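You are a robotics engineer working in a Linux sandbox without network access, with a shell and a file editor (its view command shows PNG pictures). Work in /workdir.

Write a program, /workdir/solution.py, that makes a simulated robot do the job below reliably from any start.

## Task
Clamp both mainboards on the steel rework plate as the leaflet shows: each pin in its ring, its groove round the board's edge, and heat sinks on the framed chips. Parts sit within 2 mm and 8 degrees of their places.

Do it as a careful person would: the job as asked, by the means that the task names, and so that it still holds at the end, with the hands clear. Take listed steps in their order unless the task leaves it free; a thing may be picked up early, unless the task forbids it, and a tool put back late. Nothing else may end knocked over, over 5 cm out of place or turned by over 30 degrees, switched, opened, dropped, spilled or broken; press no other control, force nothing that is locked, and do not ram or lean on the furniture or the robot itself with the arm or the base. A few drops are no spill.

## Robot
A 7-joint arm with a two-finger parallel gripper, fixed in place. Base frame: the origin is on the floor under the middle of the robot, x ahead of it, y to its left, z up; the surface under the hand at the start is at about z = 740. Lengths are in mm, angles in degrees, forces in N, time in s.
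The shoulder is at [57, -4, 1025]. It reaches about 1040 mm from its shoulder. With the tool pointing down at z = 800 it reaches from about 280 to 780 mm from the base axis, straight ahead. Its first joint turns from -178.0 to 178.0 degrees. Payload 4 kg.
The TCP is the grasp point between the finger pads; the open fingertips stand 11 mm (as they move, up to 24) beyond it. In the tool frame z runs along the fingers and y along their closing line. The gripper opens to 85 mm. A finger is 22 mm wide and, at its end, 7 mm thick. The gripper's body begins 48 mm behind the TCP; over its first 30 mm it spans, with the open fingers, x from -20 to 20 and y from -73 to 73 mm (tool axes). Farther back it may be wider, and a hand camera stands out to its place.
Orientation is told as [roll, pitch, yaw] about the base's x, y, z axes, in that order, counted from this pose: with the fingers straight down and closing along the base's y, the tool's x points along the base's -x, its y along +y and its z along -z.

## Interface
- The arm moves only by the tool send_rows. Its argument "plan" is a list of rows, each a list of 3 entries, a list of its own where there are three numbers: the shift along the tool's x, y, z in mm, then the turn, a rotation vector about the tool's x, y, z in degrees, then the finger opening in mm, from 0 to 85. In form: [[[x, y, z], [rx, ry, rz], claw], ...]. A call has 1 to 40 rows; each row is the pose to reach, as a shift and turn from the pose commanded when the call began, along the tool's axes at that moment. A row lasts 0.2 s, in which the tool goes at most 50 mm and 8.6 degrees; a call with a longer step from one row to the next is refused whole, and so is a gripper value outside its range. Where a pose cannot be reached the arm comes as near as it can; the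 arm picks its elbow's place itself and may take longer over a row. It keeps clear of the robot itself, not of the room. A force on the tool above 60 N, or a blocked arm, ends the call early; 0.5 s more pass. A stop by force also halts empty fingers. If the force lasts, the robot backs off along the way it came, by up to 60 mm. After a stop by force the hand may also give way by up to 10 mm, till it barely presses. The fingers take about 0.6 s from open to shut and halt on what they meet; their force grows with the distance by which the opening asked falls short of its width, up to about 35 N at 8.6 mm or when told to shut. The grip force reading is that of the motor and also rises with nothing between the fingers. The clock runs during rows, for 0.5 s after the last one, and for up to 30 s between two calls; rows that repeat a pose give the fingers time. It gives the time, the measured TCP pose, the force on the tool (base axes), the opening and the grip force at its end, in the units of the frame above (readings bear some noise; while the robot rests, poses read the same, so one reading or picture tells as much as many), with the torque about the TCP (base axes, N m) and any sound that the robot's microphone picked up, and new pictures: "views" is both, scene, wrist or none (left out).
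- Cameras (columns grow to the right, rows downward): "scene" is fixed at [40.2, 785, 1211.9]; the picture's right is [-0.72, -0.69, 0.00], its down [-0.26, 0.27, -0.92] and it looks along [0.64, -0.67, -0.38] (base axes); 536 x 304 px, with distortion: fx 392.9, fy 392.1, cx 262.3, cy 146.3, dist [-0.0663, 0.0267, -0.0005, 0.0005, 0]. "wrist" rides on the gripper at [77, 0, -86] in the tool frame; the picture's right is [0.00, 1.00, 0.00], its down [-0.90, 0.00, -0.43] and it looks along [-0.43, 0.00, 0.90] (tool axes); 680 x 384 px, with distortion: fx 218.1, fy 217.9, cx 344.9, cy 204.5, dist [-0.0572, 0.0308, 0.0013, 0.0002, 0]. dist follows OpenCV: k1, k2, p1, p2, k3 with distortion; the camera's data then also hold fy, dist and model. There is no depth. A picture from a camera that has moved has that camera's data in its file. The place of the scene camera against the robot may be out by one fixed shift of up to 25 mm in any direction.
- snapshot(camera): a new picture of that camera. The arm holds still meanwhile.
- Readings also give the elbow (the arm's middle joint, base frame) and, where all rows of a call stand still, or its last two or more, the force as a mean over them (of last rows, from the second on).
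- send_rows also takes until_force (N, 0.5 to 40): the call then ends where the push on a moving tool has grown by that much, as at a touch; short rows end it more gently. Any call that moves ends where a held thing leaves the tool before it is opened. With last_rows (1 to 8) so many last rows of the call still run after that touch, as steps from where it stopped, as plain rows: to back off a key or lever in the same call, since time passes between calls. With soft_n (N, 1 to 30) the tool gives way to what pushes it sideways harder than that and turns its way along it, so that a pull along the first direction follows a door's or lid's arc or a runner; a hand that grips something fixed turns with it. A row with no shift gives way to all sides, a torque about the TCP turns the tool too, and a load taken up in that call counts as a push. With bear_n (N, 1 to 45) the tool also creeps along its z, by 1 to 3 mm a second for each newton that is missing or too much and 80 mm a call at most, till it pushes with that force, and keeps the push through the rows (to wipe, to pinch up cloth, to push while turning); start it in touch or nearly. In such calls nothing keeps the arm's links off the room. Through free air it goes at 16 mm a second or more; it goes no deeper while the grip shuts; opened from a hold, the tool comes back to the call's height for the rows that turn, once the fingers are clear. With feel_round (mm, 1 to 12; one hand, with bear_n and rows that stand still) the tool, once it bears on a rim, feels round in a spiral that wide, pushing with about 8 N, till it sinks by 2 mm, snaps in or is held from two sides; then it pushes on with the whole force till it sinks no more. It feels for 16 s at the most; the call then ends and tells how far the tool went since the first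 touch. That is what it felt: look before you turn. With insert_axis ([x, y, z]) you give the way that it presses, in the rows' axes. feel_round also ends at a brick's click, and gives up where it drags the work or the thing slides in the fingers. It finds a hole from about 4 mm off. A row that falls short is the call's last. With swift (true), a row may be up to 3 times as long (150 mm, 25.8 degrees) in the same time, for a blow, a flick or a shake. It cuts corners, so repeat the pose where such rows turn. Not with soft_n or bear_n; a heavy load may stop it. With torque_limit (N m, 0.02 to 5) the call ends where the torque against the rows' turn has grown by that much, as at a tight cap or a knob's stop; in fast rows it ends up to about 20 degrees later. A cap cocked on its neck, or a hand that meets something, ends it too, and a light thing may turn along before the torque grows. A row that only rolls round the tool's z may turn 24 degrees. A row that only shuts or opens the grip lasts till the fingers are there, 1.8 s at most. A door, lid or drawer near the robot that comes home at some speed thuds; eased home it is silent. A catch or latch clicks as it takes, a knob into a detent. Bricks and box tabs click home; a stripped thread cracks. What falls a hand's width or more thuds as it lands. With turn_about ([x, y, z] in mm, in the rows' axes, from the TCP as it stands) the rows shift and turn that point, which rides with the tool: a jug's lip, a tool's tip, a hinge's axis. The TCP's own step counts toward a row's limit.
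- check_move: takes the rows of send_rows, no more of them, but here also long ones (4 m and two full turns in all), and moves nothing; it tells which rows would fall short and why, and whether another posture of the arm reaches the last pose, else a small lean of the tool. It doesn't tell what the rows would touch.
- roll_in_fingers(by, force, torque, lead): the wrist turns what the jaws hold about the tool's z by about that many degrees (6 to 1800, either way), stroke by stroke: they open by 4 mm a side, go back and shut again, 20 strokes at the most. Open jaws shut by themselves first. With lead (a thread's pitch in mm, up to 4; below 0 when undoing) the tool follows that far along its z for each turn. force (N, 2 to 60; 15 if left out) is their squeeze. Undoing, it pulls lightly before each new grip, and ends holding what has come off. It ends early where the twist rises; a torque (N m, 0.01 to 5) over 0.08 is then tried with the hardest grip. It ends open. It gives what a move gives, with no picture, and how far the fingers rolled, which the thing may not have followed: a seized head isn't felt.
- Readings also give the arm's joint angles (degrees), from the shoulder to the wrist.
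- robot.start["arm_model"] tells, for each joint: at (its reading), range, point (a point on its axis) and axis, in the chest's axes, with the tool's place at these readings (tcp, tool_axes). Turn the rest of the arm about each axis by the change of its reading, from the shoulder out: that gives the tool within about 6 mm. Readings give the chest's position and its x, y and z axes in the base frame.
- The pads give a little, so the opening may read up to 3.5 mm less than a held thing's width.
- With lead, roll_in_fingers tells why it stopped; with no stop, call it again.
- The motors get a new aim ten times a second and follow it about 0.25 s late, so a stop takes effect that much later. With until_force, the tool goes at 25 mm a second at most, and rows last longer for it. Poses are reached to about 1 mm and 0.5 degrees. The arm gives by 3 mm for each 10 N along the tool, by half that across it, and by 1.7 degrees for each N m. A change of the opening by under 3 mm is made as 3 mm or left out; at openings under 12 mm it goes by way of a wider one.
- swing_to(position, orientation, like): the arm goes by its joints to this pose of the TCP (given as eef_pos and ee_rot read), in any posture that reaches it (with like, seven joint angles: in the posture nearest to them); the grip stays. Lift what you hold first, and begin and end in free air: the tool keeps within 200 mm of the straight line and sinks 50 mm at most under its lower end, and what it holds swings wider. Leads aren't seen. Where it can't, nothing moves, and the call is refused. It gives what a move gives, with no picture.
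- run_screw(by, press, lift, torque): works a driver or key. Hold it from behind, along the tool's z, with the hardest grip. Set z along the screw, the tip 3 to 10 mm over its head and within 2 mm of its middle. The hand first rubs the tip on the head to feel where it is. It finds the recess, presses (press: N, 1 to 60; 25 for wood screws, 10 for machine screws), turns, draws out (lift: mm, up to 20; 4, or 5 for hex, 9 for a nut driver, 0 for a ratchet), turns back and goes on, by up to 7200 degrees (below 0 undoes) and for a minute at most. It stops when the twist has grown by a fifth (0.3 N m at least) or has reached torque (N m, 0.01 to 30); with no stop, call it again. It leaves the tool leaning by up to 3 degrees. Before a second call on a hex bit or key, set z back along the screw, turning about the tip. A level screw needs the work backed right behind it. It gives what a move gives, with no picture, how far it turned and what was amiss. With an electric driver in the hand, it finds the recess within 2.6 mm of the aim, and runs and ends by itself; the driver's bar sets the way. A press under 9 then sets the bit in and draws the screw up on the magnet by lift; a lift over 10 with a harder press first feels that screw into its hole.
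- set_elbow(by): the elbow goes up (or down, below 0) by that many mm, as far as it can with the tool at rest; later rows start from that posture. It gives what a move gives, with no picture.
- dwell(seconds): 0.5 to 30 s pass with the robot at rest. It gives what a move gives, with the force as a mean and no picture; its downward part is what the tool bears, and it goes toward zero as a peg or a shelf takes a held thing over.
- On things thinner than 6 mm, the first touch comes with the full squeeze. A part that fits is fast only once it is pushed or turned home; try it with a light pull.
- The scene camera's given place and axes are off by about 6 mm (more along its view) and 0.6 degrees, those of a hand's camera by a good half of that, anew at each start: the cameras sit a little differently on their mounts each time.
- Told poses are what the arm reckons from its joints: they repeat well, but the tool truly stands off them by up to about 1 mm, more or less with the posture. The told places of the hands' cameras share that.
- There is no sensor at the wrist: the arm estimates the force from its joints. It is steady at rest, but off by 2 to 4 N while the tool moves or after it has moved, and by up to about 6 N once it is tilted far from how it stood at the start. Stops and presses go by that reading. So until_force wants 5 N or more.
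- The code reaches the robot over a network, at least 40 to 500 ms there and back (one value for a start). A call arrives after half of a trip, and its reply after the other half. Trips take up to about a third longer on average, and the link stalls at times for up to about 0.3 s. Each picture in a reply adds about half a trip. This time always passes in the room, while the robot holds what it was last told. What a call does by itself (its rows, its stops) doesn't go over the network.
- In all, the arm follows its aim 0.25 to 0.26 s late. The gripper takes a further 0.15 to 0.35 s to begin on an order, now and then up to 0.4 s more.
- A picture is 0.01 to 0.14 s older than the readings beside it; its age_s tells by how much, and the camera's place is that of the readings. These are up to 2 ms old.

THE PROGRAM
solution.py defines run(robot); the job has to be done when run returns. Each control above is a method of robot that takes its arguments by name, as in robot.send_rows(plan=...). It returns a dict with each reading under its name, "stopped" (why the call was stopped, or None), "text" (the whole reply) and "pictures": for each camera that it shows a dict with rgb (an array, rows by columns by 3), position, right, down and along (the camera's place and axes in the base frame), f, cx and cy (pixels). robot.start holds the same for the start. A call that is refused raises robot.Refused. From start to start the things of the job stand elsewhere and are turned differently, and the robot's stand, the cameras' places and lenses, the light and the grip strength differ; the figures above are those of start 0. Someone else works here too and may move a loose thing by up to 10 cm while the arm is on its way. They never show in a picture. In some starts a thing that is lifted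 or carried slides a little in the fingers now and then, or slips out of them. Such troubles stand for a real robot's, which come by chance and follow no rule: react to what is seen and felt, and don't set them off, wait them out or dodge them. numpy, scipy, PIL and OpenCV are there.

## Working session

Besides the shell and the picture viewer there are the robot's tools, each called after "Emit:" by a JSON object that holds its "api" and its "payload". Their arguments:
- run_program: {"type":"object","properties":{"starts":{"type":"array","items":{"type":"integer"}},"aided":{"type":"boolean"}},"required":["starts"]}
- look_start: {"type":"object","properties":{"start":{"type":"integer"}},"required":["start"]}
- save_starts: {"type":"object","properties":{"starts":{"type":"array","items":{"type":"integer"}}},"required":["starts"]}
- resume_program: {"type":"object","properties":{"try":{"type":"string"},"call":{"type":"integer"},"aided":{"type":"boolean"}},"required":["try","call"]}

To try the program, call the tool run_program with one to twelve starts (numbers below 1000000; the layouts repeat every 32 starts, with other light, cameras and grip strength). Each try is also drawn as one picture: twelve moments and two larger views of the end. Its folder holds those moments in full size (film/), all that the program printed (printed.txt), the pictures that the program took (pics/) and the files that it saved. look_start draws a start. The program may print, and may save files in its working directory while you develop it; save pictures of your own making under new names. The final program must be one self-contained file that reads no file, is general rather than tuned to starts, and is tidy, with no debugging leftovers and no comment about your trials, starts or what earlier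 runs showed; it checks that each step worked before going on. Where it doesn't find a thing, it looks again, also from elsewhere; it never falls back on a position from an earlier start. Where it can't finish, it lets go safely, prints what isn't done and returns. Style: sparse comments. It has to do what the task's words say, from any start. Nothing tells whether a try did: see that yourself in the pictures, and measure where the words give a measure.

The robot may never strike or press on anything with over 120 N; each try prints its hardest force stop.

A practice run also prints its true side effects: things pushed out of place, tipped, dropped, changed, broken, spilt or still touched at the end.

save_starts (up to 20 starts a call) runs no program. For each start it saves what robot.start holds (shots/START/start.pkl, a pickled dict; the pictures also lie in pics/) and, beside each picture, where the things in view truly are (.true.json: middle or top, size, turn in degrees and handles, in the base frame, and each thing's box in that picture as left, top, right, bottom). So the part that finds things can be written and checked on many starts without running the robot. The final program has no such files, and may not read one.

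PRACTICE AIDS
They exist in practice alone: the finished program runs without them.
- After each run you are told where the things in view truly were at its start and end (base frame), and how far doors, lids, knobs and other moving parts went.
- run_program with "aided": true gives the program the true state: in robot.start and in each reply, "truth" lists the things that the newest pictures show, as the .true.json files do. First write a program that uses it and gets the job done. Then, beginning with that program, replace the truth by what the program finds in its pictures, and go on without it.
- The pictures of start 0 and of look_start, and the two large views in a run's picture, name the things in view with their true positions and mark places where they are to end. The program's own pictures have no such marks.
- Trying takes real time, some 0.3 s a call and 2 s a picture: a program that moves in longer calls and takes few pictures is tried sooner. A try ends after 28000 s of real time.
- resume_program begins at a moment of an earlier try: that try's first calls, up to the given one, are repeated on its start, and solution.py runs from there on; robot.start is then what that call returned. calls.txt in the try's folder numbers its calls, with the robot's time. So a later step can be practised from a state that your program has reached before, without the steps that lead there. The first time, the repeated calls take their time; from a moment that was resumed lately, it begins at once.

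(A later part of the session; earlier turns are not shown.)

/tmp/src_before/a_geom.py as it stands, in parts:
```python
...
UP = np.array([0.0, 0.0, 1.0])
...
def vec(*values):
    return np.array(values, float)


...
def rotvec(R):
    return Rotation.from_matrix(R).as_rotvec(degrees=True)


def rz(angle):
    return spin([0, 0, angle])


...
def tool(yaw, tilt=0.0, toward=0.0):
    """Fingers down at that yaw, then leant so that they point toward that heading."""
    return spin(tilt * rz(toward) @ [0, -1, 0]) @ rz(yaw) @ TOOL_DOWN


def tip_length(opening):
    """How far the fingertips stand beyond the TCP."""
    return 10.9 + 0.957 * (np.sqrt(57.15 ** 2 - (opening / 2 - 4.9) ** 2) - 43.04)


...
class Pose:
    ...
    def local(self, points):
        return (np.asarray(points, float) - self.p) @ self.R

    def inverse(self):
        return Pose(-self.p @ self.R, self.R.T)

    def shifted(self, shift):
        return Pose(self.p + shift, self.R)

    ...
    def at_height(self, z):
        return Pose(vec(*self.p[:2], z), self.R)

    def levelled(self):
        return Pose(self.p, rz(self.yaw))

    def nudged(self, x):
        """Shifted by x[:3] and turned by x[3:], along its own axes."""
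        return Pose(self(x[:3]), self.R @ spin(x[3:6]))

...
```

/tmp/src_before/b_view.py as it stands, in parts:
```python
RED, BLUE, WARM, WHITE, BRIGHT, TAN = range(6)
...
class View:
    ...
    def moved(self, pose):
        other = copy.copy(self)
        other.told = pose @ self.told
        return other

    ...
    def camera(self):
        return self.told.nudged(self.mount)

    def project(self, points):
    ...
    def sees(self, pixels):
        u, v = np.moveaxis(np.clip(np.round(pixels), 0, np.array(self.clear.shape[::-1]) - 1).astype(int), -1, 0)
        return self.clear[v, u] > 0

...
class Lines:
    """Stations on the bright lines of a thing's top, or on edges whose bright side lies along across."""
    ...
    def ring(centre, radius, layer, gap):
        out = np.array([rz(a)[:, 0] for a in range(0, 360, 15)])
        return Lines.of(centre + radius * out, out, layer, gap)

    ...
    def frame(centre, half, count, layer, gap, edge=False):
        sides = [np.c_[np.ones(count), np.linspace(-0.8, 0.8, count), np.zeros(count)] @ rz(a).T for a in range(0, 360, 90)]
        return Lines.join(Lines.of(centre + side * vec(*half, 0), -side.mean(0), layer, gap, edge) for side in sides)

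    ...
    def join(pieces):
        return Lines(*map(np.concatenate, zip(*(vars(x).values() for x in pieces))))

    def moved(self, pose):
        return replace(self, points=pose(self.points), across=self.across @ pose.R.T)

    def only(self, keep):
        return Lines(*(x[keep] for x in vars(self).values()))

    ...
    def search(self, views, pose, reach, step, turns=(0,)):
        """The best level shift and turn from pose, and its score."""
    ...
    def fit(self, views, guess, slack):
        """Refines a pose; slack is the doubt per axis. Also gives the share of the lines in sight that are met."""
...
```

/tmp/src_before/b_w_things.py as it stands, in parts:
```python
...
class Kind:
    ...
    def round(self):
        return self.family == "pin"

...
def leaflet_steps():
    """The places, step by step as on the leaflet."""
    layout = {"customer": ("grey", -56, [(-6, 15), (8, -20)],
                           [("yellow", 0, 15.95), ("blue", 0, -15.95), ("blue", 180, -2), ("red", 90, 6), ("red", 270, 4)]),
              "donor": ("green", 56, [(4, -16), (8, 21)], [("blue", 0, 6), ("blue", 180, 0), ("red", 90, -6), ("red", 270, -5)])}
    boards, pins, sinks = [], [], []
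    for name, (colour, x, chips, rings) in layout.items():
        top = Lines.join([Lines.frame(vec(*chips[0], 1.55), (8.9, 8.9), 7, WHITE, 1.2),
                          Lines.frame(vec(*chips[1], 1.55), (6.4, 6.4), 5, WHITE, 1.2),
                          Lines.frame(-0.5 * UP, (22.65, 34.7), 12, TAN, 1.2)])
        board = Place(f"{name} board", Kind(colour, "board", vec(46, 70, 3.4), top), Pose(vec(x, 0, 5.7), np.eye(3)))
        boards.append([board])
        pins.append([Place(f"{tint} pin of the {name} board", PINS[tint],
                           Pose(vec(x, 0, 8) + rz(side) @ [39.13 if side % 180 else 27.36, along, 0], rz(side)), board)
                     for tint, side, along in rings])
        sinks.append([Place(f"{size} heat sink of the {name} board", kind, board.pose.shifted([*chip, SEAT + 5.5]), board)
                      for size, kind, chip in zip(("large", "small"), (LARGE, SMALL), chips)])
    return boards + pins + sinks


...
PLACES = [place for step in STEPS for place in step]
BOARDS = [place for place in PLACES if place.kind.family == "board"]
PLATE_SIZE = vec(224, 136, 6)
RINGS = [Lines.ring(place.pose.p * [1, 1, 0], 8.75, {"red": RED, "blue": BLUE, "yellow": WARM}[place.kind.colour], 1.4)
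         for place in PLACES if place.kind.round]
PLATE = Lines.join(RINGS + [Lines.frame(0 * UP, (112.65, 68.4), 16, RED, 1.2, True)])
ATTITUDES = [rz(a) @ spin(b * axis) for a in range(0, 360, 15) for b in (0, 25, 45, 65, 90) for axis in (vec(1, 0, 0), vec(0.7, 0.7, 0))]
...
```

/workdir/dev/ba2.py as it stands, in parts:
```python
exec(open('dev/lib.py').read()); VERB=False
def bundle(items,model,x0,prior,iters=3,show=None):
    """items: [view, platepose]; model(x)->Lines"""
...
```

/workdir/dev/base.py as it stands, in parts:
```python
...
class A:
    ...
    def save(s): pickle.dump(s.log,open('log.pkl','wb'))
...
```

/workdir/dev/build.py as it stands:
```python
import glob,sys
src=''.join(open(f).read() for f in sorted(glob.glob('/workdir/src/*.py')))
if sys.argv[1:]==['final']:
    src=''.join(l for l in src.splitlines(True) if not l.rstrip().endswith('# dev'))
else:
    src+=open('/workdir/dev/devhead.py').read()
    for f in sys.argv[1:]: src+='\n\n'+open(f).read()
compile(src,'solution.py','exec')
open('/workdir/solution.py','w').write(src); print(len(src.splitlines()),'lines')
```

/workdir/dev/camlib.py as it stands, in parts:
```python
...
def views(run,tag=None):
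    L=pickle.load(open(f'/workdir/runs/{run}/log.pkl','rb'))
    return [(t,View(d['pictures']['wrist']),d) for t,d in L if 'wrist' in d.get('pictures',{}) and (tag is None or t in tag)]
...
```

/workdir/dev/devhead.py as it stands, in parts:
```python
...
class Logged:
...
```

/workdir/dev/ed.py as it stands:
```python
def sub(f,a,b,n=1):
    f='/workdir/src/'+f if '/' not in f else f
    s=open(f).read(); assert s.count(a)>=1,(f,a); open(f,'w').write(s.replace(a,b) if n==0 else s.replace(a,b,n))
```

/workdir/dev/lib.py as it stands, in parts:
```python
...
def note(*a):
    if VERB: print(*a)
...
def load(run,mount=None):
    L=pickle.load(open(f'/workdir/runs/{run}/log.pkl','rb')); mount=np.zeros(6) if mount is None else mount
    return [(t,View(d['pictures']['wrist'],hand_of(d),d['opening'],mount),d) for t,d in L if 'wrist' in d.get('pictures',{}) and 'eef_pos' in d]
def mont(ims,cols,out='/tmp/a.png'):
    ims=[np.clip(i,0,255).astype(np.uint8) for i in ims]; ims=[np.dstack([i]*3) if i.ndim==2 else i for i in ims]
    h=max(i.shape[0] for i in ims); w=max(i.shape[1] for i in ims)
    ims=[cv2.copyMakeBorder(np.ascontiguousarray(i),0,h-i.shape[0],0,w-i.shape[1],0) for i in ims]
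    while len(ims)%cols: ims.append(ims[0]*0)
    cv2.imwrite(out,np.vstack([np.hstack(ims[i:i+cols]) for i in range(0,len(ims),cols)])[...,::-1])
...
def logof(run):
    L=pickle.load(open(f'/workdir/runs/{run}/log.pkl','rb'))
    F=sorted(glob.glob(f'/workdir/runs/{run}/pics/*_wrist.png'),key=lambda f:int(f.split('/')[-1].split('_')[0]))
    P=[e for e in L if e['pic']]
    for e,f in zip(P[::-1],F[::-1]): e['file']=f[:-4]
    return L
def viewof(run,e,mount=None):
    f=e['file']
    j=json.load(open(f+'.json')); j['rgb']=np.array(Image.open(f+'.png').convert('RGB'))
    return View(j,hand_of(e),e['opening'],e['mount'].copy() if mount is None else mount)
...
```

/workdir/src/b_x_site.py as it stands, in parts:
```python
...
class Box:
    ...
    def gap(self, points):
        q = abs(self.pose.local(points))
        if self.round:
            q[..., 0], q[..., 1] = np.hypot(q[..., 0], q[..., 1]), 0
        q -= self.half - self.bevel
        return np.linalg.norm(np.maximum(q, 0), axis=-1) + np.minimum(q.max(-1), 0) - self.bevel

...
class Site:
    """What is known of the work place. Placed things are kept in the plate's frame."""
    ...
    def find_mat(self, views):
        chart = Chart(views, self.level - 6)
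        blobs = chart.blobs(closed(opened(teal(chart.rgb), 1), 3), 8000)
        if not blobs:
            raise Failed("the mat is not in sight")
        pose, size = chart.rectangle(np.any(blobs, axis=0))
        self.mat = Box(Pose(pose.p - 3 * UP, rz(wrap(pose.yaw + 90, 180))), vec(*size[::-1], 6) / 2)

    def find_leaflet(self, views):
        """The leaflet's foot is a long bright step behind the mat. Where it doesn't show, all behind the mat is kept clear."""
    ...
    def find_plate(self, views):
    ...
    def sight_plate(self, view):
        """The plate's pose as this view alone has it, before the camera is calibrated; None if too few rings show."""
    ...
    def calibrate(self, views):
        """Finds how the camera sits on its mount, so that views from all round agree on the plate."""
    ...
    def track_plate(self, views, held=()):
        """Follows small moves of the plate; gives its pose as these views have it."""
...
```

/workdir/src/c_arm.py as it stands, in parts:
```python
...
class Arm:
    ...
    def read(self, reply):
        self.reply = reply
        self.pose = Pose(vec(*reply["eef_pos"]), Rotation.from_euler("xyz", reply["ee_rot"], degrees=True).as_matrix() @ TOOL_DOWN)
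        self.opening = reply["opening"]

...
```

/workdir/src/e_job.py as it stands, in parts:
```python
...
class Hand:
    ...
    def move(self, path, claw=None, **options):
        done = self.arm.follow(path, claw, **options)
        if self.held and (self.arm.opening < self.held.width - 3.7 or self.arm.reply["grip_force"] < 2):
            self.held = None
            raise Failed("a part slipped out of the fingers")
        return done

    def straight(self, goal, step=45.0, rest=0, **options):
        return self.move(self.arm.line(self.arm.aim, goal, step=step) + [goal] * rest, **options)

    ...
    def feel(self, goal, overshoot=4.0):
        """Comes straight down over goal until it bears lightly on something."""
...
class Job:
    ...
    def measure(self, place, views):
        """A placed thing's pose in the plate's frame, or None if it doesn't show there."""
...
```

```bash
cd /workdir; grep -n "tip" dev/e[1-5].py dev/base.py | head -20; grep -i -n "tip\|touch" runs/00[4-7]*/printed.txt | cut -c1-200 | head -20
cat > dev/x1.py <<'E'


def run(robot):
    robot = Logged(robot)
    job = Job(robot)
    robot.job = job
    hand, arm = job.hand, job.arm
    arm.aim = Pose(vec(665.4, 236.0, 801.9), tool(180)); arm.claw = 58
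    home = arm.aim
    # tip length by opening, on the mat beside the stand
    for o in (16, 30, 41, 46, 58):
        spot = Pose(vec(600, 236, 746 + tip_length(o)), tool(180))
        hand.straight(spot.shifted(12 * UP).at_height(800), claw=o, rest=2)
        hand.straight(spot.shifted(5 * UP), step=6)
        hand.feel(spot, 6)
        note("opening", arm.opening, "mat at %.2f" % (arm.pose.p[2] - tip_length(arm.opening)))
        hand.straight(arm.aim.at_height(800), step=8)
    hand.straight(home, claw=58, rest=1)
    for z in (774.6, 773.6, 772.6, 771.6):
        hand.straight(home.at_height(z), step=4, rest=2, look=True)
        hand.move([arm.aim] * 2, 41, look=True)
        note("z", arm.pose.p, arm.opening, arm.reply["grip_force"], arm.reply["force"], arm.reply["truth"][0])
        if arm.reply["grip_force"] > 5:
            hand.straight(arm.aim.shifted(8 * UP), step=4, rest=1, look=True)
            note("   lifted", arm.pose.p, arm.opening, arm.reply["grip_force"], arm.reply["truth"][0])
            hand.straight(home.at_height(z), step=2, rest=1)
        hand.move([arm.aim] * 2, 58)
    robot.save(True)
E
python3 dev/build.py dev/x1.py
```

```text
dev/e3.py:1:def tip(w): return 10.9+.957*(np.sqrt(57.15**2-(w/2-4.9)**2)-43.04)
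dev/e3.py:8:    def pick(p,ztip,R,w,n):
dev/e3.py:10:        a.go([p[0],p[1],ztip+tip(w)+30],hold=2,tag='pre',views='wrist')
dev/e3.py:11:        a.go([p[0],p[1],ztip+tip(w)],step=10,hold=1,tag='down')
dev/e4.py:1:def tip(w): return 10.9+.957*(np.sqrt(57.15**2-(w/2-4.9)**2)-43.04)
runs/005_start16/printed.txt:92:touch16 t 208.2 go [ 380. -200.  745.] err [ 0.6 -0.1 19.3] rerr [-0.1 -0.2  0.1] F [0.1, 1.0, 2.1] op 16.1 0.1 q [-31.6, 36.7, 0.8, 119.8, -1.3, 23.3, 33.6] stopped in
runs/005_start16/printed.txt:108:touch46 t 214.7 go [ 380. -200.  745.] err [-0.4  0.3 16.6] rerr [0.1 0.  0. ] F [-0.1, 0.1, 1.6] op 46.0 0.1 q [-31.7, 37.0, 0.7, 120.0, -1.3, 22.8, 33.6] stopped in 
runs/005_start16/printed.txt:124:touch85 t 222.2 go [ 380. -200.  745.] err [ 0.  -0.1  5.9] rerr [-0.   0.1  0. ] F [0.5, -0.8, 2.6] op 85.2 0.5 q [-31.8, 38.6, 0.6, 120.1, -1.2, 21.1, 33.5] stopped 
runs/006_start16/printed.txt:2:touchplate t 13.7 at [575.   64.9 776.3] err [ 0.  -0.1  6.3] F [-0.5, 0.1, 1.8] op 15.6 0.0 stopped in row 8: the force on the tool  
runs/006_start16/printed.txt:3:touchpad t 19.7 at [575.2 120.8 780.1] err [ 0.2 -0.2 10.1] F [-1.2, -1.0, 1.5] op 15.6 0.0 stopped in row 8: the force on the tool  
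runs/006_start16/printed.txt:24:pintouch t 59.7 at [621.7 127.  785.6] err [-0.3  0.  10.6] F [0.3, 0.3, 0.5] op 14.8 17.7 stopped in row 6: the force on the tool  
runs/006_start16/printed.txt:46:sinktouch t 95.5 at [590.9 128.1 788. ] err [ 0.6  0.2 10. ] F [-0.3, 1.1, 1.1] op 16.1 18.3 stopped in row 8: the force on the tool  
1618 lines
```

Emit:
{"api": "resume_program", "payload": {"try": "011_start16", "call": 19, "aided": true}}

```text
start 16: the program ran to its end; ended at 153 s after 44 calls; force stops 0; side effects: none; picture: runs/012_start16/film.png
truly, at the start (base frame, mm): customer mainboard middle [665.0, 235.0, 756.0], turned -90.0 degrees; donor mainboard middle [665.0, 330.0, 756.0], turned -90.0 degrees; steel rework plate middle [575.0, 65.0, 753.0], turned -90.0 degrees; red clamp pin middle [675.0, -37.0, 754.0], turned -17.0 degrees; red clamp pin middle [673.0, -82.0, 754.0], turned 108.0 degrees; blue clamp pin middle [471.0, 168.0, 754.0], turned -102.0 degrees; blue clamp pin middle [673.0, -259.0, 754.0], turned 50.0 degrees; yellow clamp pin middle [638.0, -164.0, 754.0], turned 29.0 degrees; red clamp pin middle [516.0, -252.0, 754.0], turned 113.0 degrees; red clamp pin middle [709.0, -14.0, 754.0], turned 14.0 degrees; blue clamp pin middle [739.0, 35.0, 754.0], turned 60.0 degrees; blue clamp pin middle [429.0, -195.0, 748.0], turned 171.0 degrees; large heat sink middle [560.0, 267.0, 751.0], turned 68.0 degrees; small heat sink middle [457.0, 372.0, 751.0], turned -42.0 degrees; large heat sink middle [545.0, 324.0, 751.0], turned 4.0 degrees; small heat sink middle [350.0, 131.0, 745.0], turned -168.0 degrees
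truly, at the end (base frame, mm): customer mainboard middle [664.0, 236.0, 756.0], turned -90.0 degrees; donor mainboard middle [665.0, 330.0, 756.0], turned -90.0 degrees; steel rework plate middle [575.0, 65.0, 753.0], turned -90.0 degrees; red clamp pin middle [675.0, -37.0, 754.0], turned -17.0 degrees; red clamp pin middle [673.0, -82.0, 754.0], turned 108.0 degrees; blue clamp pin middle [471.0, 168.0, 754.0], turned -102.0 degrees; blue clamp pin middle [673.0, -259.0, 754.0], turned 50.0 degrees; yellow clamp pin middle [638.0, -164.0, 754.0], turned 29.0 degrees; red clamp pin middle [516.0, -252.0, 754.0], turned 113.0 degrees; red clamp pin middle [709.0, -14.0, 754.0], turned 14.0 degrees; blue clamp pin middle [739.0, 35.0, 754.0], turned 60.0 degrees; blue clamp pin middle [429.0, -195.0, 748.0], turned 171.0 degrees; large heat sink middle [560.0, 267.0, 751.0], turned 68.0 degrees; small heat sink middle [457.0, 372.0, 751.0], turned -42.0 degrees; large heat sink middle [545.0, 324.0, 751.0], turned 4.0 degrees; small heat sink middle [350.0, 131.0, 745.0], turned -168.0 degrees
```

```bash
cd /workdir; cut -c1-260 runs/012_start16/printed.txt | head -40; python3 - <<'E'
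exec(open('dev/lib.py').read())
L=[e for e in logof('012_start16') if e['pic']][5:]
ims=[]
for e in L:
    v=viewof('',e,vec(1.82,1.04,-6.15,-0.2,-0.32,0.11))
    u=v.project(vec(665,235,755)).round().astype(int)
    im=cv2.resize(v.rgb[u[1]-50:u[1]+60,u[0]-75:u[0]+75],None,fx=2.6,fy=2.6,interpolation=cv2.INTER_CUBIC)
    cv2.putText(im,'%.1f %.1f'%(e['eef_pos'][2],e['opening']),(2,12),0,.45,(255,255,0),1,16); ims.append(im)
mont(ims[:8],4)
E
```

```text
[4 76]    feel -0.12 -0.12 [-0.4, -0.4, 4.2]
[4 76] opening 16.1 mat at 745.88
[9 85]    feel -0.14 -0.14 [-2.2, 0.7, 5.3]
[9 85] opening 30.0 mat at 745.86
[14 95]    feel -0.23 -0.23 [-1.6, 0.5, 5.6]
[14 95] opening 41.2 mat at 745.80
[19 105]    feel -0.09 -0.19 [-1.4, 0.2, 5.5]
[19 105] opening 46.0 mat at 745.81
[24 115]    feel -0.00 -0.10 [-1.3, -0.2, 5.0]
[24 115] opening 58.0 mat at 745.90
[28 123] STOP stopped in row 2: the held thing left the tool; the commanded pose is now the measured one
[28 123] z [666.1 236.2 777.2] 41.5 0.0 [0.0, 0.2, 1.0] {'name': 'customer mainboard', 'centre': [665.0, 234.0, 756.0], 'size': [46.0, 70.0, 3.0], 'yaw': -91.0, 'tilt': 1, 'foot_top_z': [754.0, 758.0]}
[31 129] z [665.9 236.1 773.8] 46.0 17.6 [0.4, 0.6, 1.1] {'name': 'customer mainboard', 'centre': [665.0, 236.0, 756.0], 'size': [46.0, 70.0, 3.0], 'yaw': -90.0, 'tilt': 0, 'foot_top_z': [754.0, 758.0]}
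[32 130]    lifted [666.1 235.8 781.4] 46.0 17.8 {'name': 'customer mainboard', 'centre': [665.0, 236.0, 763.0], 'size': [46.0, 70.0, 3.0], 'yaw': -90.0, 'tilt': 0, 'foot_top_z': [762.0, 765.0]}
[36 138] z [665.3 235.8 772.8] 46.0 17.9 [0.3, -0.7, 0.7] {'name': 'customer mainboard', 'centre': [664.0, 236.0, 756.0], 'size': [46.0, 70.0, 3.0], 'yaw': -90.0, 'tilt': 0, 'foot_top_z': [754.0, 758.0]}
[37 140]    lifted [665.3 236.1 780.9] 46.0 17.3 {'name': 'customer mainboard', 'centre': [664.0, 236.0, 764.0], 'size': [46.0, 70.0, 3.0], 'yaw': -90.0, 'tilt': 0, 'foot_top_z': [762.0, 766.0]}
[41 147] z [665.8 235.9 771.9] 46.0 18.4 [-0.7, 0.0, 0.8] {'name': 'customer mainboard', 'centre': [664.0, 236.0, 756.0], 'size': [46.0, 70.0, 3.0], 'yaw': -90.0, 'tilt': 0, 'foot_top_z': [754.0, 758.0]}
[42 149]    lifted [665.3 236.  779.7] 46.0 18.0 {'name': 'customer mainboard', 'centre': [664.0, 236.0, 763.0], 'size': [46.0, 70.0, 3.0], 'yaw': -90.0, 'tilt': 0, 'foot_top_z': [762.0, 765.0]}
[44 153] END
                                                                                                                                                                                                                                                                    
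```

View /tmp/a.png

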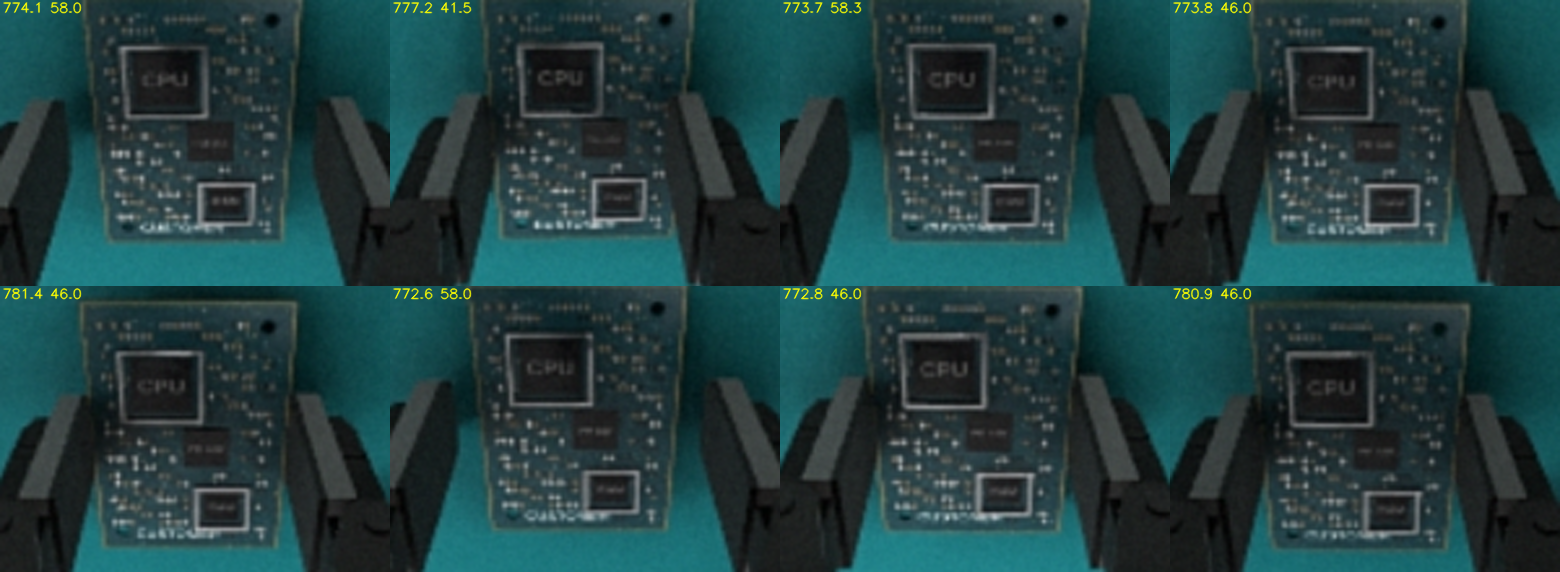

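```bash
cd /workdir; python3 - <<'E'
exec(open('dev/lib.py').read())
VERB=False
mount=vec(1.82,1.04,-6.15,-0.2,-0.32,0.11)
plate=Pose(vec(575.23,65.81,751.77),rz(-90.02))
R=Lines.join(RINGS); O=Lines.frame(0 * UP, (112.65, 68.4), 16, RED, 1.2, True)
for run,a,b in (('011_start16',1,27),('010_start16',2,27)):
  for e in logof(run):
    if e['pic'] and a<=e['call']<=b:
        v=viewof(run,e,mount)
        out=[]
        for m in (R,O,PLATE):
            g=PLATE.search([v],plate,3,.6)[0]
            p,s=m.fit([v],g,[2,2,2,.12,.12,1]); out.append('%s %.2f'%(plate.local(p.p),s))
        if s>.3: print(e['call'],'h%.0f'%(v.camera.p[2]-752),*out)
E
```

```text
2 h300 [ 1.21  1.1  -1.33] 0.99 [ 0.17  0.6  -0.41] 0.57 [ 1.24  1.13 -1.4 ] 0.98
3 h300 [ 1.33 -0.82 -1.45] 0.83 [ 0.29  0.07 -0.35] 1.00 [ 1.36 -0.83 -1.5 ] 0.85
4 h300 [-2.19 -0.78 -0.66] 0.76 [-1.84 -0.11 -0.31] 1.00 [-2.36 -0.84 -0.96] 0.79
5 h300 [-1.91  1.1  -1.05] 0.95 [-1.09  1.2  -0.11] 0.62 [-1.89  1.09 -1.01] 0.96
6 h156 [-0.07 -0.34  0.11] 0.98 [-0.21 -0.34  0.04] 1.00 [-0.07 -0.34  0.1 ] 0.99
7 h196 [-0.24  0.58 -0.1 ] 0.99 [-0.46  0.52 -0.19] 1.00 [-0.23  0.57 -0.09] 0.99
8 h156 [0.49 0.06 0.25] 1.00 [0.66 0.08 0.01] 1.00 [0.5  0.06 0.22] 1.00
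9 h196 [ 0.03 -0.62 -0.15] 0.99 [ 0.08 -0.64 -0.14] 1.00 [ 0.02 -0.62 -0.14] 0.99
10 h156 [-0.18  0.31 -0.13] 1.00 [-0.11  0.06  0.03] 0.97 [-0.18  0.29 -0.07] 1.00
11 h144 [-0.02 -0.47  0.3 ] 0.99 [-0.04 -0.35  0.34] 1.00 [-0.02 -0.46  0.32] 1.00
14 h116 [ 0.32 -0.38  0.67] 1.00 [0.23 0.   0.62] 1.00 [ 0.31 -0.39  0.63] 1.00
16 h157 [ 1.09 -0.14  0.67] 0.99 [ 1.8 -0.6  0. ] 0.00 [ 1.09 -0.14  0.67] 0.83
17 h130 [ 1.14 -1.61  0.51] 0.96 [ 1.2 -1.8  0. ] 0.00 [ 1.14 -1.61  0.51] 0.74
18 h146 [ 0.73 -0.25  0.72] 1.00 [ 1.45 -0.45  0.16] 0.73 [ 0.74 -0.26  0.69] 1.00
19 h142 [ 1.44 -1.03  0.69] 0.91 [ 2.39 -1.79 -0.03] 0.62 [ 1.43 -1.01  0.7 ] 0.92
24 h300 [ 1.5   1.19 -1.55] 0.96 [ 0.22  0.6  -0.39] 0.47 [ 1.52  1.21 -1.61] 0.97
25 h299 [ 1.35 -0.3  -1.13] 0.87 [ 0.49  0.49 -0.45] 1.00 [ 1.54 -0.39 -1.47] 0.90
26 h300 [-2.15 -0.64 -0.88] 0.85 [-1.63  0.26 -0.33] 1.00 [-2.32 -0.7  -1.23] 0.85
27 h300 [-2.05  1.14 -1.3 ] 0.95 [-1.08  0.6  -0.11] 0.52 [-2.03  1.13 -1.25] 0.96
2 h300 [ 1.45  1.28 -1.59] 0.96 [ 0.25  1.2  -0.34] 0.57 [ 1.44  1.28 -1.58] 0.96
3 h299 [ 1.31 -0.75 -1.33] 0.87 [ 0.34  0.23 -0.41] 1.00 [ 1.46 -0.83 -1.61] 0.88
4 h299 [-2.4  -0.96 -0.89] 0.82 [-1.76 -0.33 -0.23] 1.00 [-2.45 -0.97 -0.99] 0.84
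5 h300 [-2.08  1.18 -1.45] 0.95 [-0.99  0.6  -0.2 ] 0.62 [-2.07  1.18 -1.44] 0.95
6 h156 [-0.06 -0.36  0.1 ] 1.00 [-0.14 -0.38  0.  ] 1.00 [-0.06 -0.36  0.09] 1.00
7 h197 [-0.27  0.6  -0.2 ] 1.00 [-0.45  0.54 -0.18] 1.00 [-0.26  0.59 -0.15] 1.00
8 h156 [0.59 0.07 0.28] 1.00 [0.73 0.1  0.08] 1.00 [0.6  0.07 0.22] 1.00
9 h196 [ 0.13 -0.4   0.02] 0.99 [ 0.19 -0.34  0.03] 1.00 [ 0.13 -0.4   0.01] 0.99
10 h155 [-0.13  0.3  -0.11] 1.00 [0.01 0.03 0.03] 1.00 [-0.13  0.29 -0.06] 1.00
11 h145 [ 0.05 -0.45  0.31] 0.99 [-0.01 -0.34  0.34] 1.00 [ 0.05 -0.43  0.34] 1.00
13 h116 [ 0.25 -0.08  0.69] 1.00 [0.2  0.27 0.69] 1.00 [ 0.26 -0.07  0.71] 1.00
15 h158 [ 1.15 -0.53  0.84] 0.98 [ 1.8 -1.2  0. ] 0.00 [ 1.15 -0.53  0.84] 0.77
16 h131 [ 1.04 -1.3   0.68] 0.96 [ 1.2 -1.8  0. ] 0.00 [ 1.04 -1.3   0.68] 0.74
17 h146 [ 0.86 -0.53  0.61] 0.99 [ 1.3  -0.67  0.21] 0.73 [ 0.86 -0.54  0.59] 0.99
18 h141 [ 1.32 -0.7   0.41] 0.90 [ 2.11 -0.73 -0.16] 0.52 [ 1.3  -0.67  0.42] 0.90
22 h141 [ 0.55 -0.13  0.34] 0.70 [ 0.61 -0.36  0.38] 0.96 [ 0.54 -0.11  0.4 ] 0.73
23 h122 [ 0.53 -0.15  0.66] 0.70 [ 1.23 -0.62  0.06] 1.00 [ 0.54 -0.16  0.63] 0.73
24 h116 [ 0.62 -0.19  0.41] 0.74 [ 0.89 -0.33  0.08] 1.00 [ 0.64 -0.19  0.38] 0.76
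26 h122 [ 0.62 -0.17  0.59] 0.72 [ 1.16 -0.68  0.05] 0.96 [ 0.63 -0.16  0.58] 0.75
27 h116 [ 0.64 -0.28  0.84] 0.75 [ 1.31 -0.68  0.27] 1.00 [ 0.66 -0.29  0.8 ] 0.78
```

```bash
cd /workdir; cat dev/t_site.py; cat dev/ba2.py; python3 - <<'E'
exec(open('dev/lib.py').read())
for r in ('008_start10','008_start4','009_start16','004_start0','007_start16'):
    try:
        L=load(r); print(r,len(L),[t for t,_,_ in L][:14])
    except Exception as x: print(r,x)
E
```

```text
exec(open('dev/lib.py').read())
for s in map(int,sys.argv[1:]):
    V=load(f'008_start{s}'); S=Site(); t0=time.time(); print('==',s)
    T={(t['name'],tuple(t['centre'])) for _,_,d in V for t in d['truth']}
    S.find_mat([V[0][1]])
    sv=[v for t,v,d in V if t=='survey']
    S.find_mat(sv); S.find_plate(sv); S.calibrate([v for t,v,d in V if t=='plate']); S.find_mat(sv); S.find_loose(sv)
    for t in S.loose:
        n,p=min(T,key=lambda x:np.linalg.norm(np.array(x[1][:2])-t.pose.p[:2]) + 100*('plate' in x[0]))
        print('  ',t.kind.colour,int(t.kind.size[0]),n[:6],(t.pose.p-p).round(),end=';')
    print(len(S.loose),time.time()-t0)
exec(open('dev/lib.py').read()); VERB=False
def bundle(items,model,x0,prior,iters=3,show=None):
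    """items: [view, platepose]; model(x)->Lines"""
    x=x0.copy()
    for it in range(iters):
        Ln=model(x); H=np.diag(1/prior**2); g=-(x-x0)/prior**2; res=[]
        Ls=[model(x+1e-3*e) for e in np.eye(len(x))]
        for item in items:
            v,P=item[:2]
            for _ in range(2): P,sh=Ln.fit([v],P,[1,1,1,.5,.5,.5])
            item[1]=P
            at,n,off,st=Ln.trace(v,P,1.25)
            A=np.array([((v.project(P.nudged(1e-3*e)(Ln.points))-at)*n).sum(1)*1e3 for e in np.eye(6)]).T
            B=np.array([((v.project(P(l.points))-at)*n).sum(1)*1e3 for l in Ls]).T
            w=st/(1+(off/.4)**2)/.2**2
            Haa=A.T*w@A+np.eye(6)*.1; Hab=A.T*w@B
            H+=B.T*w@B-Hab.T@np.linalg.solve(Haa,Hab); g+=B.T*w@off-Hab.T@np.linalg.solve(Haa,A.T*w@off)
            res.append((off,st,at))
        x=x+np.linalg.solve(H,g)
    return x,np.sqrt(np.diag(np.linalg.inv(H))),res
008_start10 29 ['start', 'survey', 'survey', 'survey', 'survey', 'plate', 'plate', 'plate', 'plate', 'customer mainboard', 'customer mainboard', 'donor mainboard', 'donor mainboard', 'blue clamp pin']
008_start4 30 ['start', 'survey', 'survey', 'survey', 'survey', 'plate', 'plate', 'plate', 'plate', 'customer mainboard', 'customer mainboard', 'donor mainboard', 'donor mainboard', 'red clamp pin']
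009_start16 too many values to unpack (expected 2)
004_start0 1 ['']
007_start16 38 ['', 'push 767.5 outer 605.5', 'push 767.5 outer 607.3', 'push 767.5 outer 609.1', 'push 766.0 outer 607.1', 'push 766.0 outer 608.9', 'push 766.0 outer 610.7', 'push 764.0 outer 608.7', 'push 764.0 outer 610.5', 'push 764.0 outer 612.3', 'push 762.0 outer 610.3', 'push 762.0 outer 612.1', 'push 762.0 outer 613.9', 'fine']
```

```bash
cd /workdir; cat > dev/t_scale.py <<'E'
exec(open('dev/lib.py').read()); VERB=False
def solve(S,views,free=True):
    plate=S.plate; sights=[]
    for v in views:
        g=PLATE.search([v],plate,4.2,.6)[0]
        p,s=PLATE.fit([v],g,[3,3,3,1,1,1]); p,s=PLATE.fit([v],p,[3,3,3,1,1,1])
        if s>.7: sights.append((v,p.inverse()@v.camera))
    def misses(x):
        poses=[plate.nudged(x[:6]*[1,1,0,1,1,1]).inverse()@v.told.nudged(x[6:12])@Pose(c.p*(1+x[12]/100),c.R).inverse() for v,c in sights]
        return np.r_[np.ravel([np.r_[p.p/.3,rotvec(p.R)/.06] for p in poses]),x[2:5]/.15,x[6:9]/5,x[9:12]/.5,x[12]/(5 if free else 1e-3)]
    x=least_squares(misses,np.r_[np.zeros(6),views[0].mount,0]).x
    return len(sights),x[6:12],round(x[12],2),np.sqrt((misses(x)[:-10].reshape(-1,6)**2).mean(0))*np.repeat([.3,.06],3)
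for s in (4,10,20,27,28,29):
    V=load(f'008_start{s}'); S=Site()
    sv=[v for t,v,d in V if t=='survey']; pv=[v for t,v,d in V if t=='plate']
    S.find_mat(sv); S.find_leaflet(sv); S.find_plate(sv); S.calibrate(pv)
    print(s,*solve(S,sv+pv),solve(S,sv+pv,False)[3])
L=[e for e in logof('011_start16') if e['pic'] and 2<=e['call']<=14]; m=vec(1.82,1.04,-6.15,-0.2,-0.32,0.11)
S=Site(); S.plate=Pose(vec(575.23,65.81,751.77),rz(-90.02)); V=[viewof('',e,m) for e in L]
print(16,*solve(S,V),solve(S,V,False)[3])
E
python3 dev/t_scale.py
```

```text
4 8 [ 0.6  -0.96  1.01 -0.46  0.32  0.17] -1.18 [0.23 0.16 0.25 0.17 0.11 0.06] [1.5  0.82 0.93 0.17 0.11 0.06]
10 5 [ 1.52 -0.18  2.98 -0.13  0.23 -0.01] -1.01 [0.06 0.07 0.12 0.04 0.08 0.08] [0.48 0.89 0.46 0.04 0.08 0.08]
20 8 [-0.54  0.37  5.63 -0.27 -0.25 -0.01] -1.28 [0.29 0.11 0.5  0.1  0.15 0.09] [1.58 0.9  1.17 0.1  0.15 0.09]
27 7 [ 4.44 -0.82  4.59  0.19 -0.04  0.23] -0.98 [0.26 0.18 0.26 0.09 0.05 0.03] [1.08 0.6  0.85 0.09 0.05 0.03]
28 7 [-3.15 -0.26  0.33 -0.32  0.33 -0.1 ] -1.07 [0.3  0.2  0.21 0.16 0.06 0.08] [1.22 0.66 0.85 0.16 0.07 0.08]
29 7 [ 2.91  0.67  0.02 -0.18  0.02  0.15] -1.27 [0.21 0.29 0.21 0.15 0.06 0.07] [1.5  0.67 1.   0.15 0.06 0.07]
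16 11 [ 1.84  0.59 -4.37 -0.2  -0.28  0.13] -1.07 [0.24 0.06 0.15 0.09 0.07 0.04] [1.17 0.74 0.83 0.09 0.07 0.04]
```

```bash
cd /workdir; cat > dev/t_ba3.py <<'E'
exec(open('dev/ba2.py').read())
K=0.989
mount=vec(1.84,0.59,-4.37,-0.2,-0.28,0.13)
LOG=[e for e in logof('010_start16') if e['pic']]
pins=[p for p in PLACES if p.kind.round]
col={"red": RED, "blue": BLUE, "yellow": WARM}
xy0=np.array([p.pose.p[:2]*K for p in pins])
def plate_model(x):
    d=x[:18].reshape(9,2)
    return Lines.join([Lines.ring(vec(*c,0),x[18],col[p.kind.colour],1.4) for c,p in zip(d,pins)]+[Lines.frame(vec(x[21],x[22],x[23]),(x[19],x[20]),16,RED,1.2,True)])
x0=np.r_[xy0.ravel(),8.65,111.4,67.65,0,0,0]
plate=Pose(vec(575.23,65.81,751.77),rz(-90.02))
items=[[viewof('',e,mount),plate] for e in LOG if 6<=e['call']<=13]
for s in (4,10,20,27,28,29):
    V=load(f'008_start{s}'); S=Site()
    sv=[v for t,v,d in V if t=='survey']; pv=[v for t,v,d in V if t=='plate']
    S.find_mat(sv); S.find_leaflet(sv); S.find_plate(sv); S.calibrate(pv)
    for v in pv:
        p=S.sight_plate(v)
        if p: items.append([v,Pose(v.camera.p+(p.p-v.camera.p)*K,p.R)])
x,sd,_=bundle(items,plate_model,x0,np.r_[np.full(18,.1),1,1,1,.5,.5,.5])
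print(len(items)); 
for p,c,c0 in zip(pins,x[:18].reshape(9,2),xy0): print(p.name[:30],c,c-c0)
print(x[18:],sd[18:])
np.save('/tmp/platex.npy',x)
E
python3 dev/t_ba3.py; python3 - <<'E'
exec(open('/workdir/dev/lib.py').read())
for e in logof('010_start16'):
    if e['pic'] and e['call'] in (39,41,72,74,92,107,122,138,200,260):
        print(e['call'],[(t['name'][:6],t['centre'][:2],t['yaw']) for t in e['truth'] if 'board' in t['name'] or 'plate' in t['name']])
E
```

```text
31
yellow pin of the customer boa [-28.32  15.73] [ 0.   -0.04]
blue pin of the customer board [-28.32 -15.74] [0.01 0.04]
blue pin of the customer board [-82.44   1.95] [-0.   -0.03]
red pin of the customer board [-61.33  38.69] [-0.01 -0.  ]
red pin of the customer board [-51.41 -38.7 ] [ 0.02 -0.  ]
blue pin of the donor board [82.47  5.93] [ 0.03 -0.  ]
blue pin of the donor board [28.29  0.01] [-0.04  0.01]
red pin of the donor board [61.29 38.73] [-0.03  0.03]
red pin of the donor board [ 50.46 -38.7 ] [ 0.02 -0.  ]
[  8.67 111.59  67.67   0.    -0.02  -0.16] [0.01 0.1  0.07 0.04 0.04 0.09]
39 [('custom', [574.0, 121.0], -90.0), ('donor ', [665.0, 330.0], -90.0), ('steel ', [575.0, 65.0], -90.0)]
41 [('custom', [574.0, 121.0], -90.0), ('donor ', [665.0, 330.0], -90.0), ('steel ', [575.0, 65.0], -90.0)]
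72 [('custom', [574.0, 121.0], -90.0), ('donor ', [574.0, 10.0], -90.0), ('steel ', [575.0, 65.0], -90.0)]
74 [('custom', [574.0, 121.0], -90.0), ('donor ', [574.0, 10.0], -90.0), ('steel ', [575.0, 65.0], -90.0)]
92 [('custom', [575.0, 122.0], -90.0), ('donor ', [575.0, 10.0], -90.0), ('steel ', [575.0, 66.0], -90.0)]
107 [('custom', [575.0, 122.0], -90.0), ('donor ', [575.0, 10.0], -90.0), ('steel ', [575.0, 66.0], -90.0)]
122 [('custom', [575.0, 121.0], -90.0), ('donor ', [575.0, 10.0], -90.0), ('steel ', [575.0, 66.0], -90.0)]
138 [('custom', [574.0, 121.0], -90.0), ('donor ', [575.0, 10.0], -90.0), ('steel ', [575.0, 66.0], -90.0)]
200 [('custom', [572.0, 123.0], -89.0), ('donor ', [574.0, 11.0], -89.0), ('steel ', [573.0, 67.0], -89.0)]
```

```bash
cd /workdir; python3 - <<'E'
exec(open('dev/ed.py').read())
sub('b_w_things.py','''RINGS = [Lines.ring(place.pose.p * [1, 1, 0], 8.75, {"red": RED, "blue": BLUE, "yellow": WARM}[place.kind.colour], 1.4)
         for place in PLACES if place.kind.round]
PLATE = Lines.join(RINGS + [Lines.frame(0 * UP, (112.65, 68.4), 16, RED, 1.2, True)])''','''PRINT_SCALE = 0.989
RINGS = [Lines.ring(place.pose.p * [PRINT_SCALE, PRINT_SCALE, 0], 8.67, {"red": RED, "blue": BLUE, "yellow": WARM}[place.kind.colour], 1.4)
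         for place in PLACES if place.kind.round]
PLATE = Lines.join(RINGS + [Lines.frame(-0.15 * UP, (111.6, 67.67), 16, RED, 1.2, True)])''')
E
cat > dev/t_ba4.py <<'E'
exec(open('dev/ba2.py').read())
mount=vec(1.84,0.59,-4.37,-0.2,-0.28,0.13)
LOG=[e for e in logof('010_start16') if e['pic']]
chips=[[(-6, 15), (8, -20)],[(4, -16), (8, 21)]]
def board(x,i,g):
    # x: cx,cy,yaw ; g: half1,half2,zframe,ox,oy,zout,chipscale
    c=np.array(chips[i])*g[6]
    top=Lines.join([Lines.frame(vec(*c[0],g[2]),(g[0],g[0]),7,WHITE,1.2),Lines.frame(vec(*c[1],g[2]),(g[1],g[1]),5,WHITE,1.2),Lines.frame(g[5]*UP,(g[3],g[4]),12,TAN,1.2)])
    return top.moved(Pose(vec(x[0],x[1],5.7),rz(x[2])))
def cover(lines,n):
    for b in BOARDS[:n]: lines=lines.only(Box(b.pose,b.kind.size/2+[0,0,50]).gap(lines.points)>3.5)
    return lines
g0=vec(8.9,6.4,1.55,22.65,34.7,-.5,1); gp=vec(.5,.5,1,.5,.5,1,.02)
for n,cs in ((1,range(38,45)),(2,range(71,84))):
    base=cover(PLATE,n)
    items=[]
    for e in LOG:
        if e['call'] in cs:
            v=viewof('',e,mount); pl=Pose(vec(575,65.5,751.77),rz(-90))
            m=Lines.join([base]+[board(vec(*b.pose.p[:2],0),i,g0) for i,b in enumerate(BOARDS[:n])])
            p=m.search([v],pl,4.2,.6,(-1,0,1))[0]; p,s=m.fit([v],p,[2,2,.7,.12,.12,1])
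            if s>.55 and v.sees(v.project(p(m.points))).mean()>.5: items.append([v,p]); print(e['call'],pl.local(p.p),'%.2f'%s,end='; ')
    model=lambda x: Lines.join([base]+[board(x[7+3*i:10+3*i],i,x[:7]) for i in range(n)])
    x,sd,_=bundle(items,model,np.r_[g0,vec(-56,0,0,56,0,0)[:3*n]],np.r_[gp,np.ones(3*n)])
    print(); print(np.round(x,3).tolist()); print(sd)
E
python3 dev/t_ba4.py
```

```text
38 [ 0.05 -0.08 -0.14] 0.77; 39 [ 0.86  0.2  -0.8 ] 0.83; 40 [ 0.43 -0.   -0.37] 0.80; 41 [ 0.05  0.39 -0.53] 0.86; 42 [ 0.38 -0.06 -0.14] 0.68; 44 [ 0.4  -0.31 -0.56] 0.82; 
[8.813, 6.325, 1.457, 22.426, 34.368, -0.545, 0.996, -55.524, -0.404, 0.013]
[0.01 0.01 0.02 0.01 0.02 0.03 0.   0.01 0.01 0.03]
71 [-1.04 -0.39 -0.96] 0.79; 72 [ 0.24 -0.14 -1.21] 0.72; 73 [-0.8  -0.7  -0.92] 0.74; 74 [-0.91  0.07 -0.86] 0.81; 82 [-0.33 -0.31 -0.31] 0.66; 
[8.822, 6.333, 1.468, 22.421, 34.358, -0.591, 0.996, -55.503, -0.433, -0.047, 55.454, -0.354, -0.035]
[0.01 0.01 0.03 0.01 0.01 0.03 0.   0.03 0.02 0.05 0.01 0.01 0.03]
```

```bash
cd /workdir; python3 - <<'E'
exec(open('dev/ed.py').read())
sub('b_w_things.py','''PRINT_SCALE = 0.989
RINGS = [Lines.ring(place.pose.p * [PRINT_SCALE, PRINT_SCALE, 0], 8.67,''','''RINGS = [Lines.ring(place.pose.p * [1, 1, 0], 8.67,''')
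sub('b_w_things.py','("grey", -56,','("grey", -55.4,')
sub('b_w_things.py','("green", 56,','("green", 55.4,')
sub('b_w_things.py','("yellow", 0, 15.95), ("blue", 0, -15.95)','("yellow", 0, 15.75), ("blue", 0, -15.75)')
sub('b_w_things.py','[39.13 if side % 180 else 27.36, along, 0]','[38.7 if side % 180 else 27.07, along, 0]')
sub('b_w_things.py','vec(*chips[0], 1.55), (8.9, 8.9)','vec(*chips[0], 1.46), (8.82, 8.82)')
sub('b_w_things.py','vec(*chips[1], 1.55), (6.4, 6.4)','vec(*chips[1], 1.46), (6.33, 6.33)')
sub('b_w_things.py','Lines.frame(-0.5 * UP, (22.65, 34.7)','Lines.frame(-0.57 * UP, (22.42, 34.36)')
E
cat > dev/t_aud.py <<'E'
exec(open('dev/lib.py').read()); VERB=False
run='010_start16'; LOG=[e for e in logof(run) if e['pic']]
S=Site(); S.level=751.77; S.plate=Pose(vec(575.23,65.81,751.77),rz(-90.02)); mount=np.zeros(6)
VERB=True
S.calibrate([viewof('',e,mount) for e in LOG if 6<=e['call']<=10])
for e in LOG:
    if 2<=e['call']<=18:
        try: S.track_plate([viewof('',e,mount)])
        except Failed: pass
class J: pass
j=J(); j.site=S
for b in BOARDS: S.placed[b]=b.pose.shifted(vec(0,-.4,0))
E2={e['call']:e for e in LOG}
for cs,k in (((71,72,73,74),1),((91,92),2),((106,107),3),((121,122),4),((137,138),5)):
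    new=PLACES[k]; S.placed.setdefault(new,new.pose)
    sights=[(v,S.track_plate([v])) for v in (viewof('',E2[c],mount) for c in cs if c in E2)]
    views=[v.moved(S.plate@p.inverse()) for v,p in sights]
    for place in list(S.placed):
        if (place.board or place) is (new.board or new):
            p=Job.measure(j,place,views)
            if p and place is new: S.placed[place]=p.levelled().at_height(place.pose.p[2])
E
python3 dev/t_aud.py
```

```text
calibrate 5 [ 1.49  0.5  -4.34 -0.2  -0.21  0.18] [575.33  65.68 751.77] -90.0157569470834 [-0.11 -0.04] rms [0.07 0.09 0.14 0.07 0.06 0.03]
   plate moved [-0.31  0.14  0.29] [-0.01 -0.06  0.03] share 0.95
   plate moved [0.05 0.19 0.21] [ 0.02 -0.1  -0.03] share 0.88
   plate moved [-0.12 -0.19 -0.23] [-0.   -0.02 -0.06] share 0.84
   plate moved [ 0.46  0.02 -0.59] [-0.01 -0.03  0.07] share 0.95
   plate moved [-0.11 -0.18  0.04] [-0.11 -0.01  0.04] share 1.00
   plate moved [ 0.01  0.08 -0.04] [-0.03  0.01 -0.09] share 0.99
   plate moved [ 0.01 -0.08  0.17] [-0.01 -0.08  0.07] share 1.00
   plate moved [0.18 0.11 0.06] [-0.03 -0.1  -0.03] share 0.98
   plate moved [-0.21 -0.25 -0.15] [0.   0.03 0.03] share 0.99
   plate moved [-0.11  0.13 -0.03] [-0.08 -0.06 -0.05] share 0.99
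   plate moved [0.13 0.38 0.06] [-0.06 -0.09  0.02] share 0.99
   plate moved [-0.73 -0.24  0.67] [-0.   -0.01 -0.08] share 0.96
   plate moved [ 0.39 -0.09  0.13] [-0.    0.01 -0.04] share 0.83
   plate moved [0.23 0.2  0.42] [-0.04 -0.1   0.12] share 1.00
   plate moved [-0.52  0.45  0.46] [-0.02 -0.07 -0.04] share 0.91
   plate moved [ 0.78 -1.01 -0.1 ] [-0.12 -0.02  0.04] share 0.98
   plate moved [-0.01  0.09 -0.02] [ 0.01 -0.1   0.01] share 0.99
   plate moved [-0.31  0.23  0.04] [-0.02 -0.01 -0.01] share 0.95
   plate moved [-0.   -0.38 -0.02] [-0.07  0.04 -0.04] share 0.95
   audit donor board [ 0.02 -0.37 -0.03] [ 0.03 -0.13 -0.05] share 0.98
   plate moved [-1.41  1.14  0.24] [-0.05 -0.03  0.1 ] share 0.63
   plate moved [ 0.21 -0.55 -0.35] [-0.1  -0.06 -0.22] share 0.62
   audit customer board [-0.05 -0.37 -0.  ] [ 0.18 -0.29  0.08] share 0.96
   audit yellow pin of the customer board [ 1.34 -0.27  0.05] [0. 0. 0.] share 0.98
   plate moved [-0.01 -0.   -0.02] [-0.17 -0.04  0.26] share 0.72
   plate moved [-0.03 -0.22 -0.09] [-0.09 -0.14 -0.13] share 0.69
   audit customer board [-0.05 -0.4  -0.02] [ 0.14 -0.17 -0.07] share 0.94
   audit yellow pin of the customer board [ 1.33 -0.25  0.01] [0. 0. 0.] share 1.00
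   audit blue pin of the customer board [ 1.59 -0.35  0.01] [-0.  0. -0.] share 1.00
   plate moved [ 0.42 -0.18 -0.56] [-0.3  -0.13  0.19] share 0.76
   plate moved [ 0.01  0.59 -0.79] [ 0.15 -0.21 -0.35] share 0.74
   audit customer board [ 0.3  -0.31  0.03] [0.17 0.23 0.1 ] share 0.90
   audit yellow pin of the customer board [ 1.21 -0.24  0.1 ] [ 0. -0.  0.] share 1.00
   audit blue pin of the customer board [ 1.46 -0.42  0.08] [ 0. -0. -0.] share 0.98
   audit blue pin of the customer board [-0.02  0.13  0.11] [-0. -0.  0.] share 1.00
   plate moved [ 0.22 -0.56  0.34] [-0.03 -0.21  0.27] share 0.76
   plate moved [ 0.09 -0.03 -0.13] [-0.06 -0.21 -0.05] share 0.78
   audit customer board [ 0.05 -0.52  0.05] [ 0.17 -0.14  0.03] share 0.95
   audit yellow pin of the customer board [ 0.78 -0.03  0.03] [-0.  0.  0.] share 1.00
   audit blue pin of the customer board [ 0.98 -0.11  0.08] [ 0.  0. -0.] share 1.00
   audit blue pin of the customer board [ 0.06 -0.12  0.12] [0. 0. 0.] share 1.00
   audit red pin of the customer board [ 0.54 -0.48  0.19] [-0.  0. -0.] share 1.00
```

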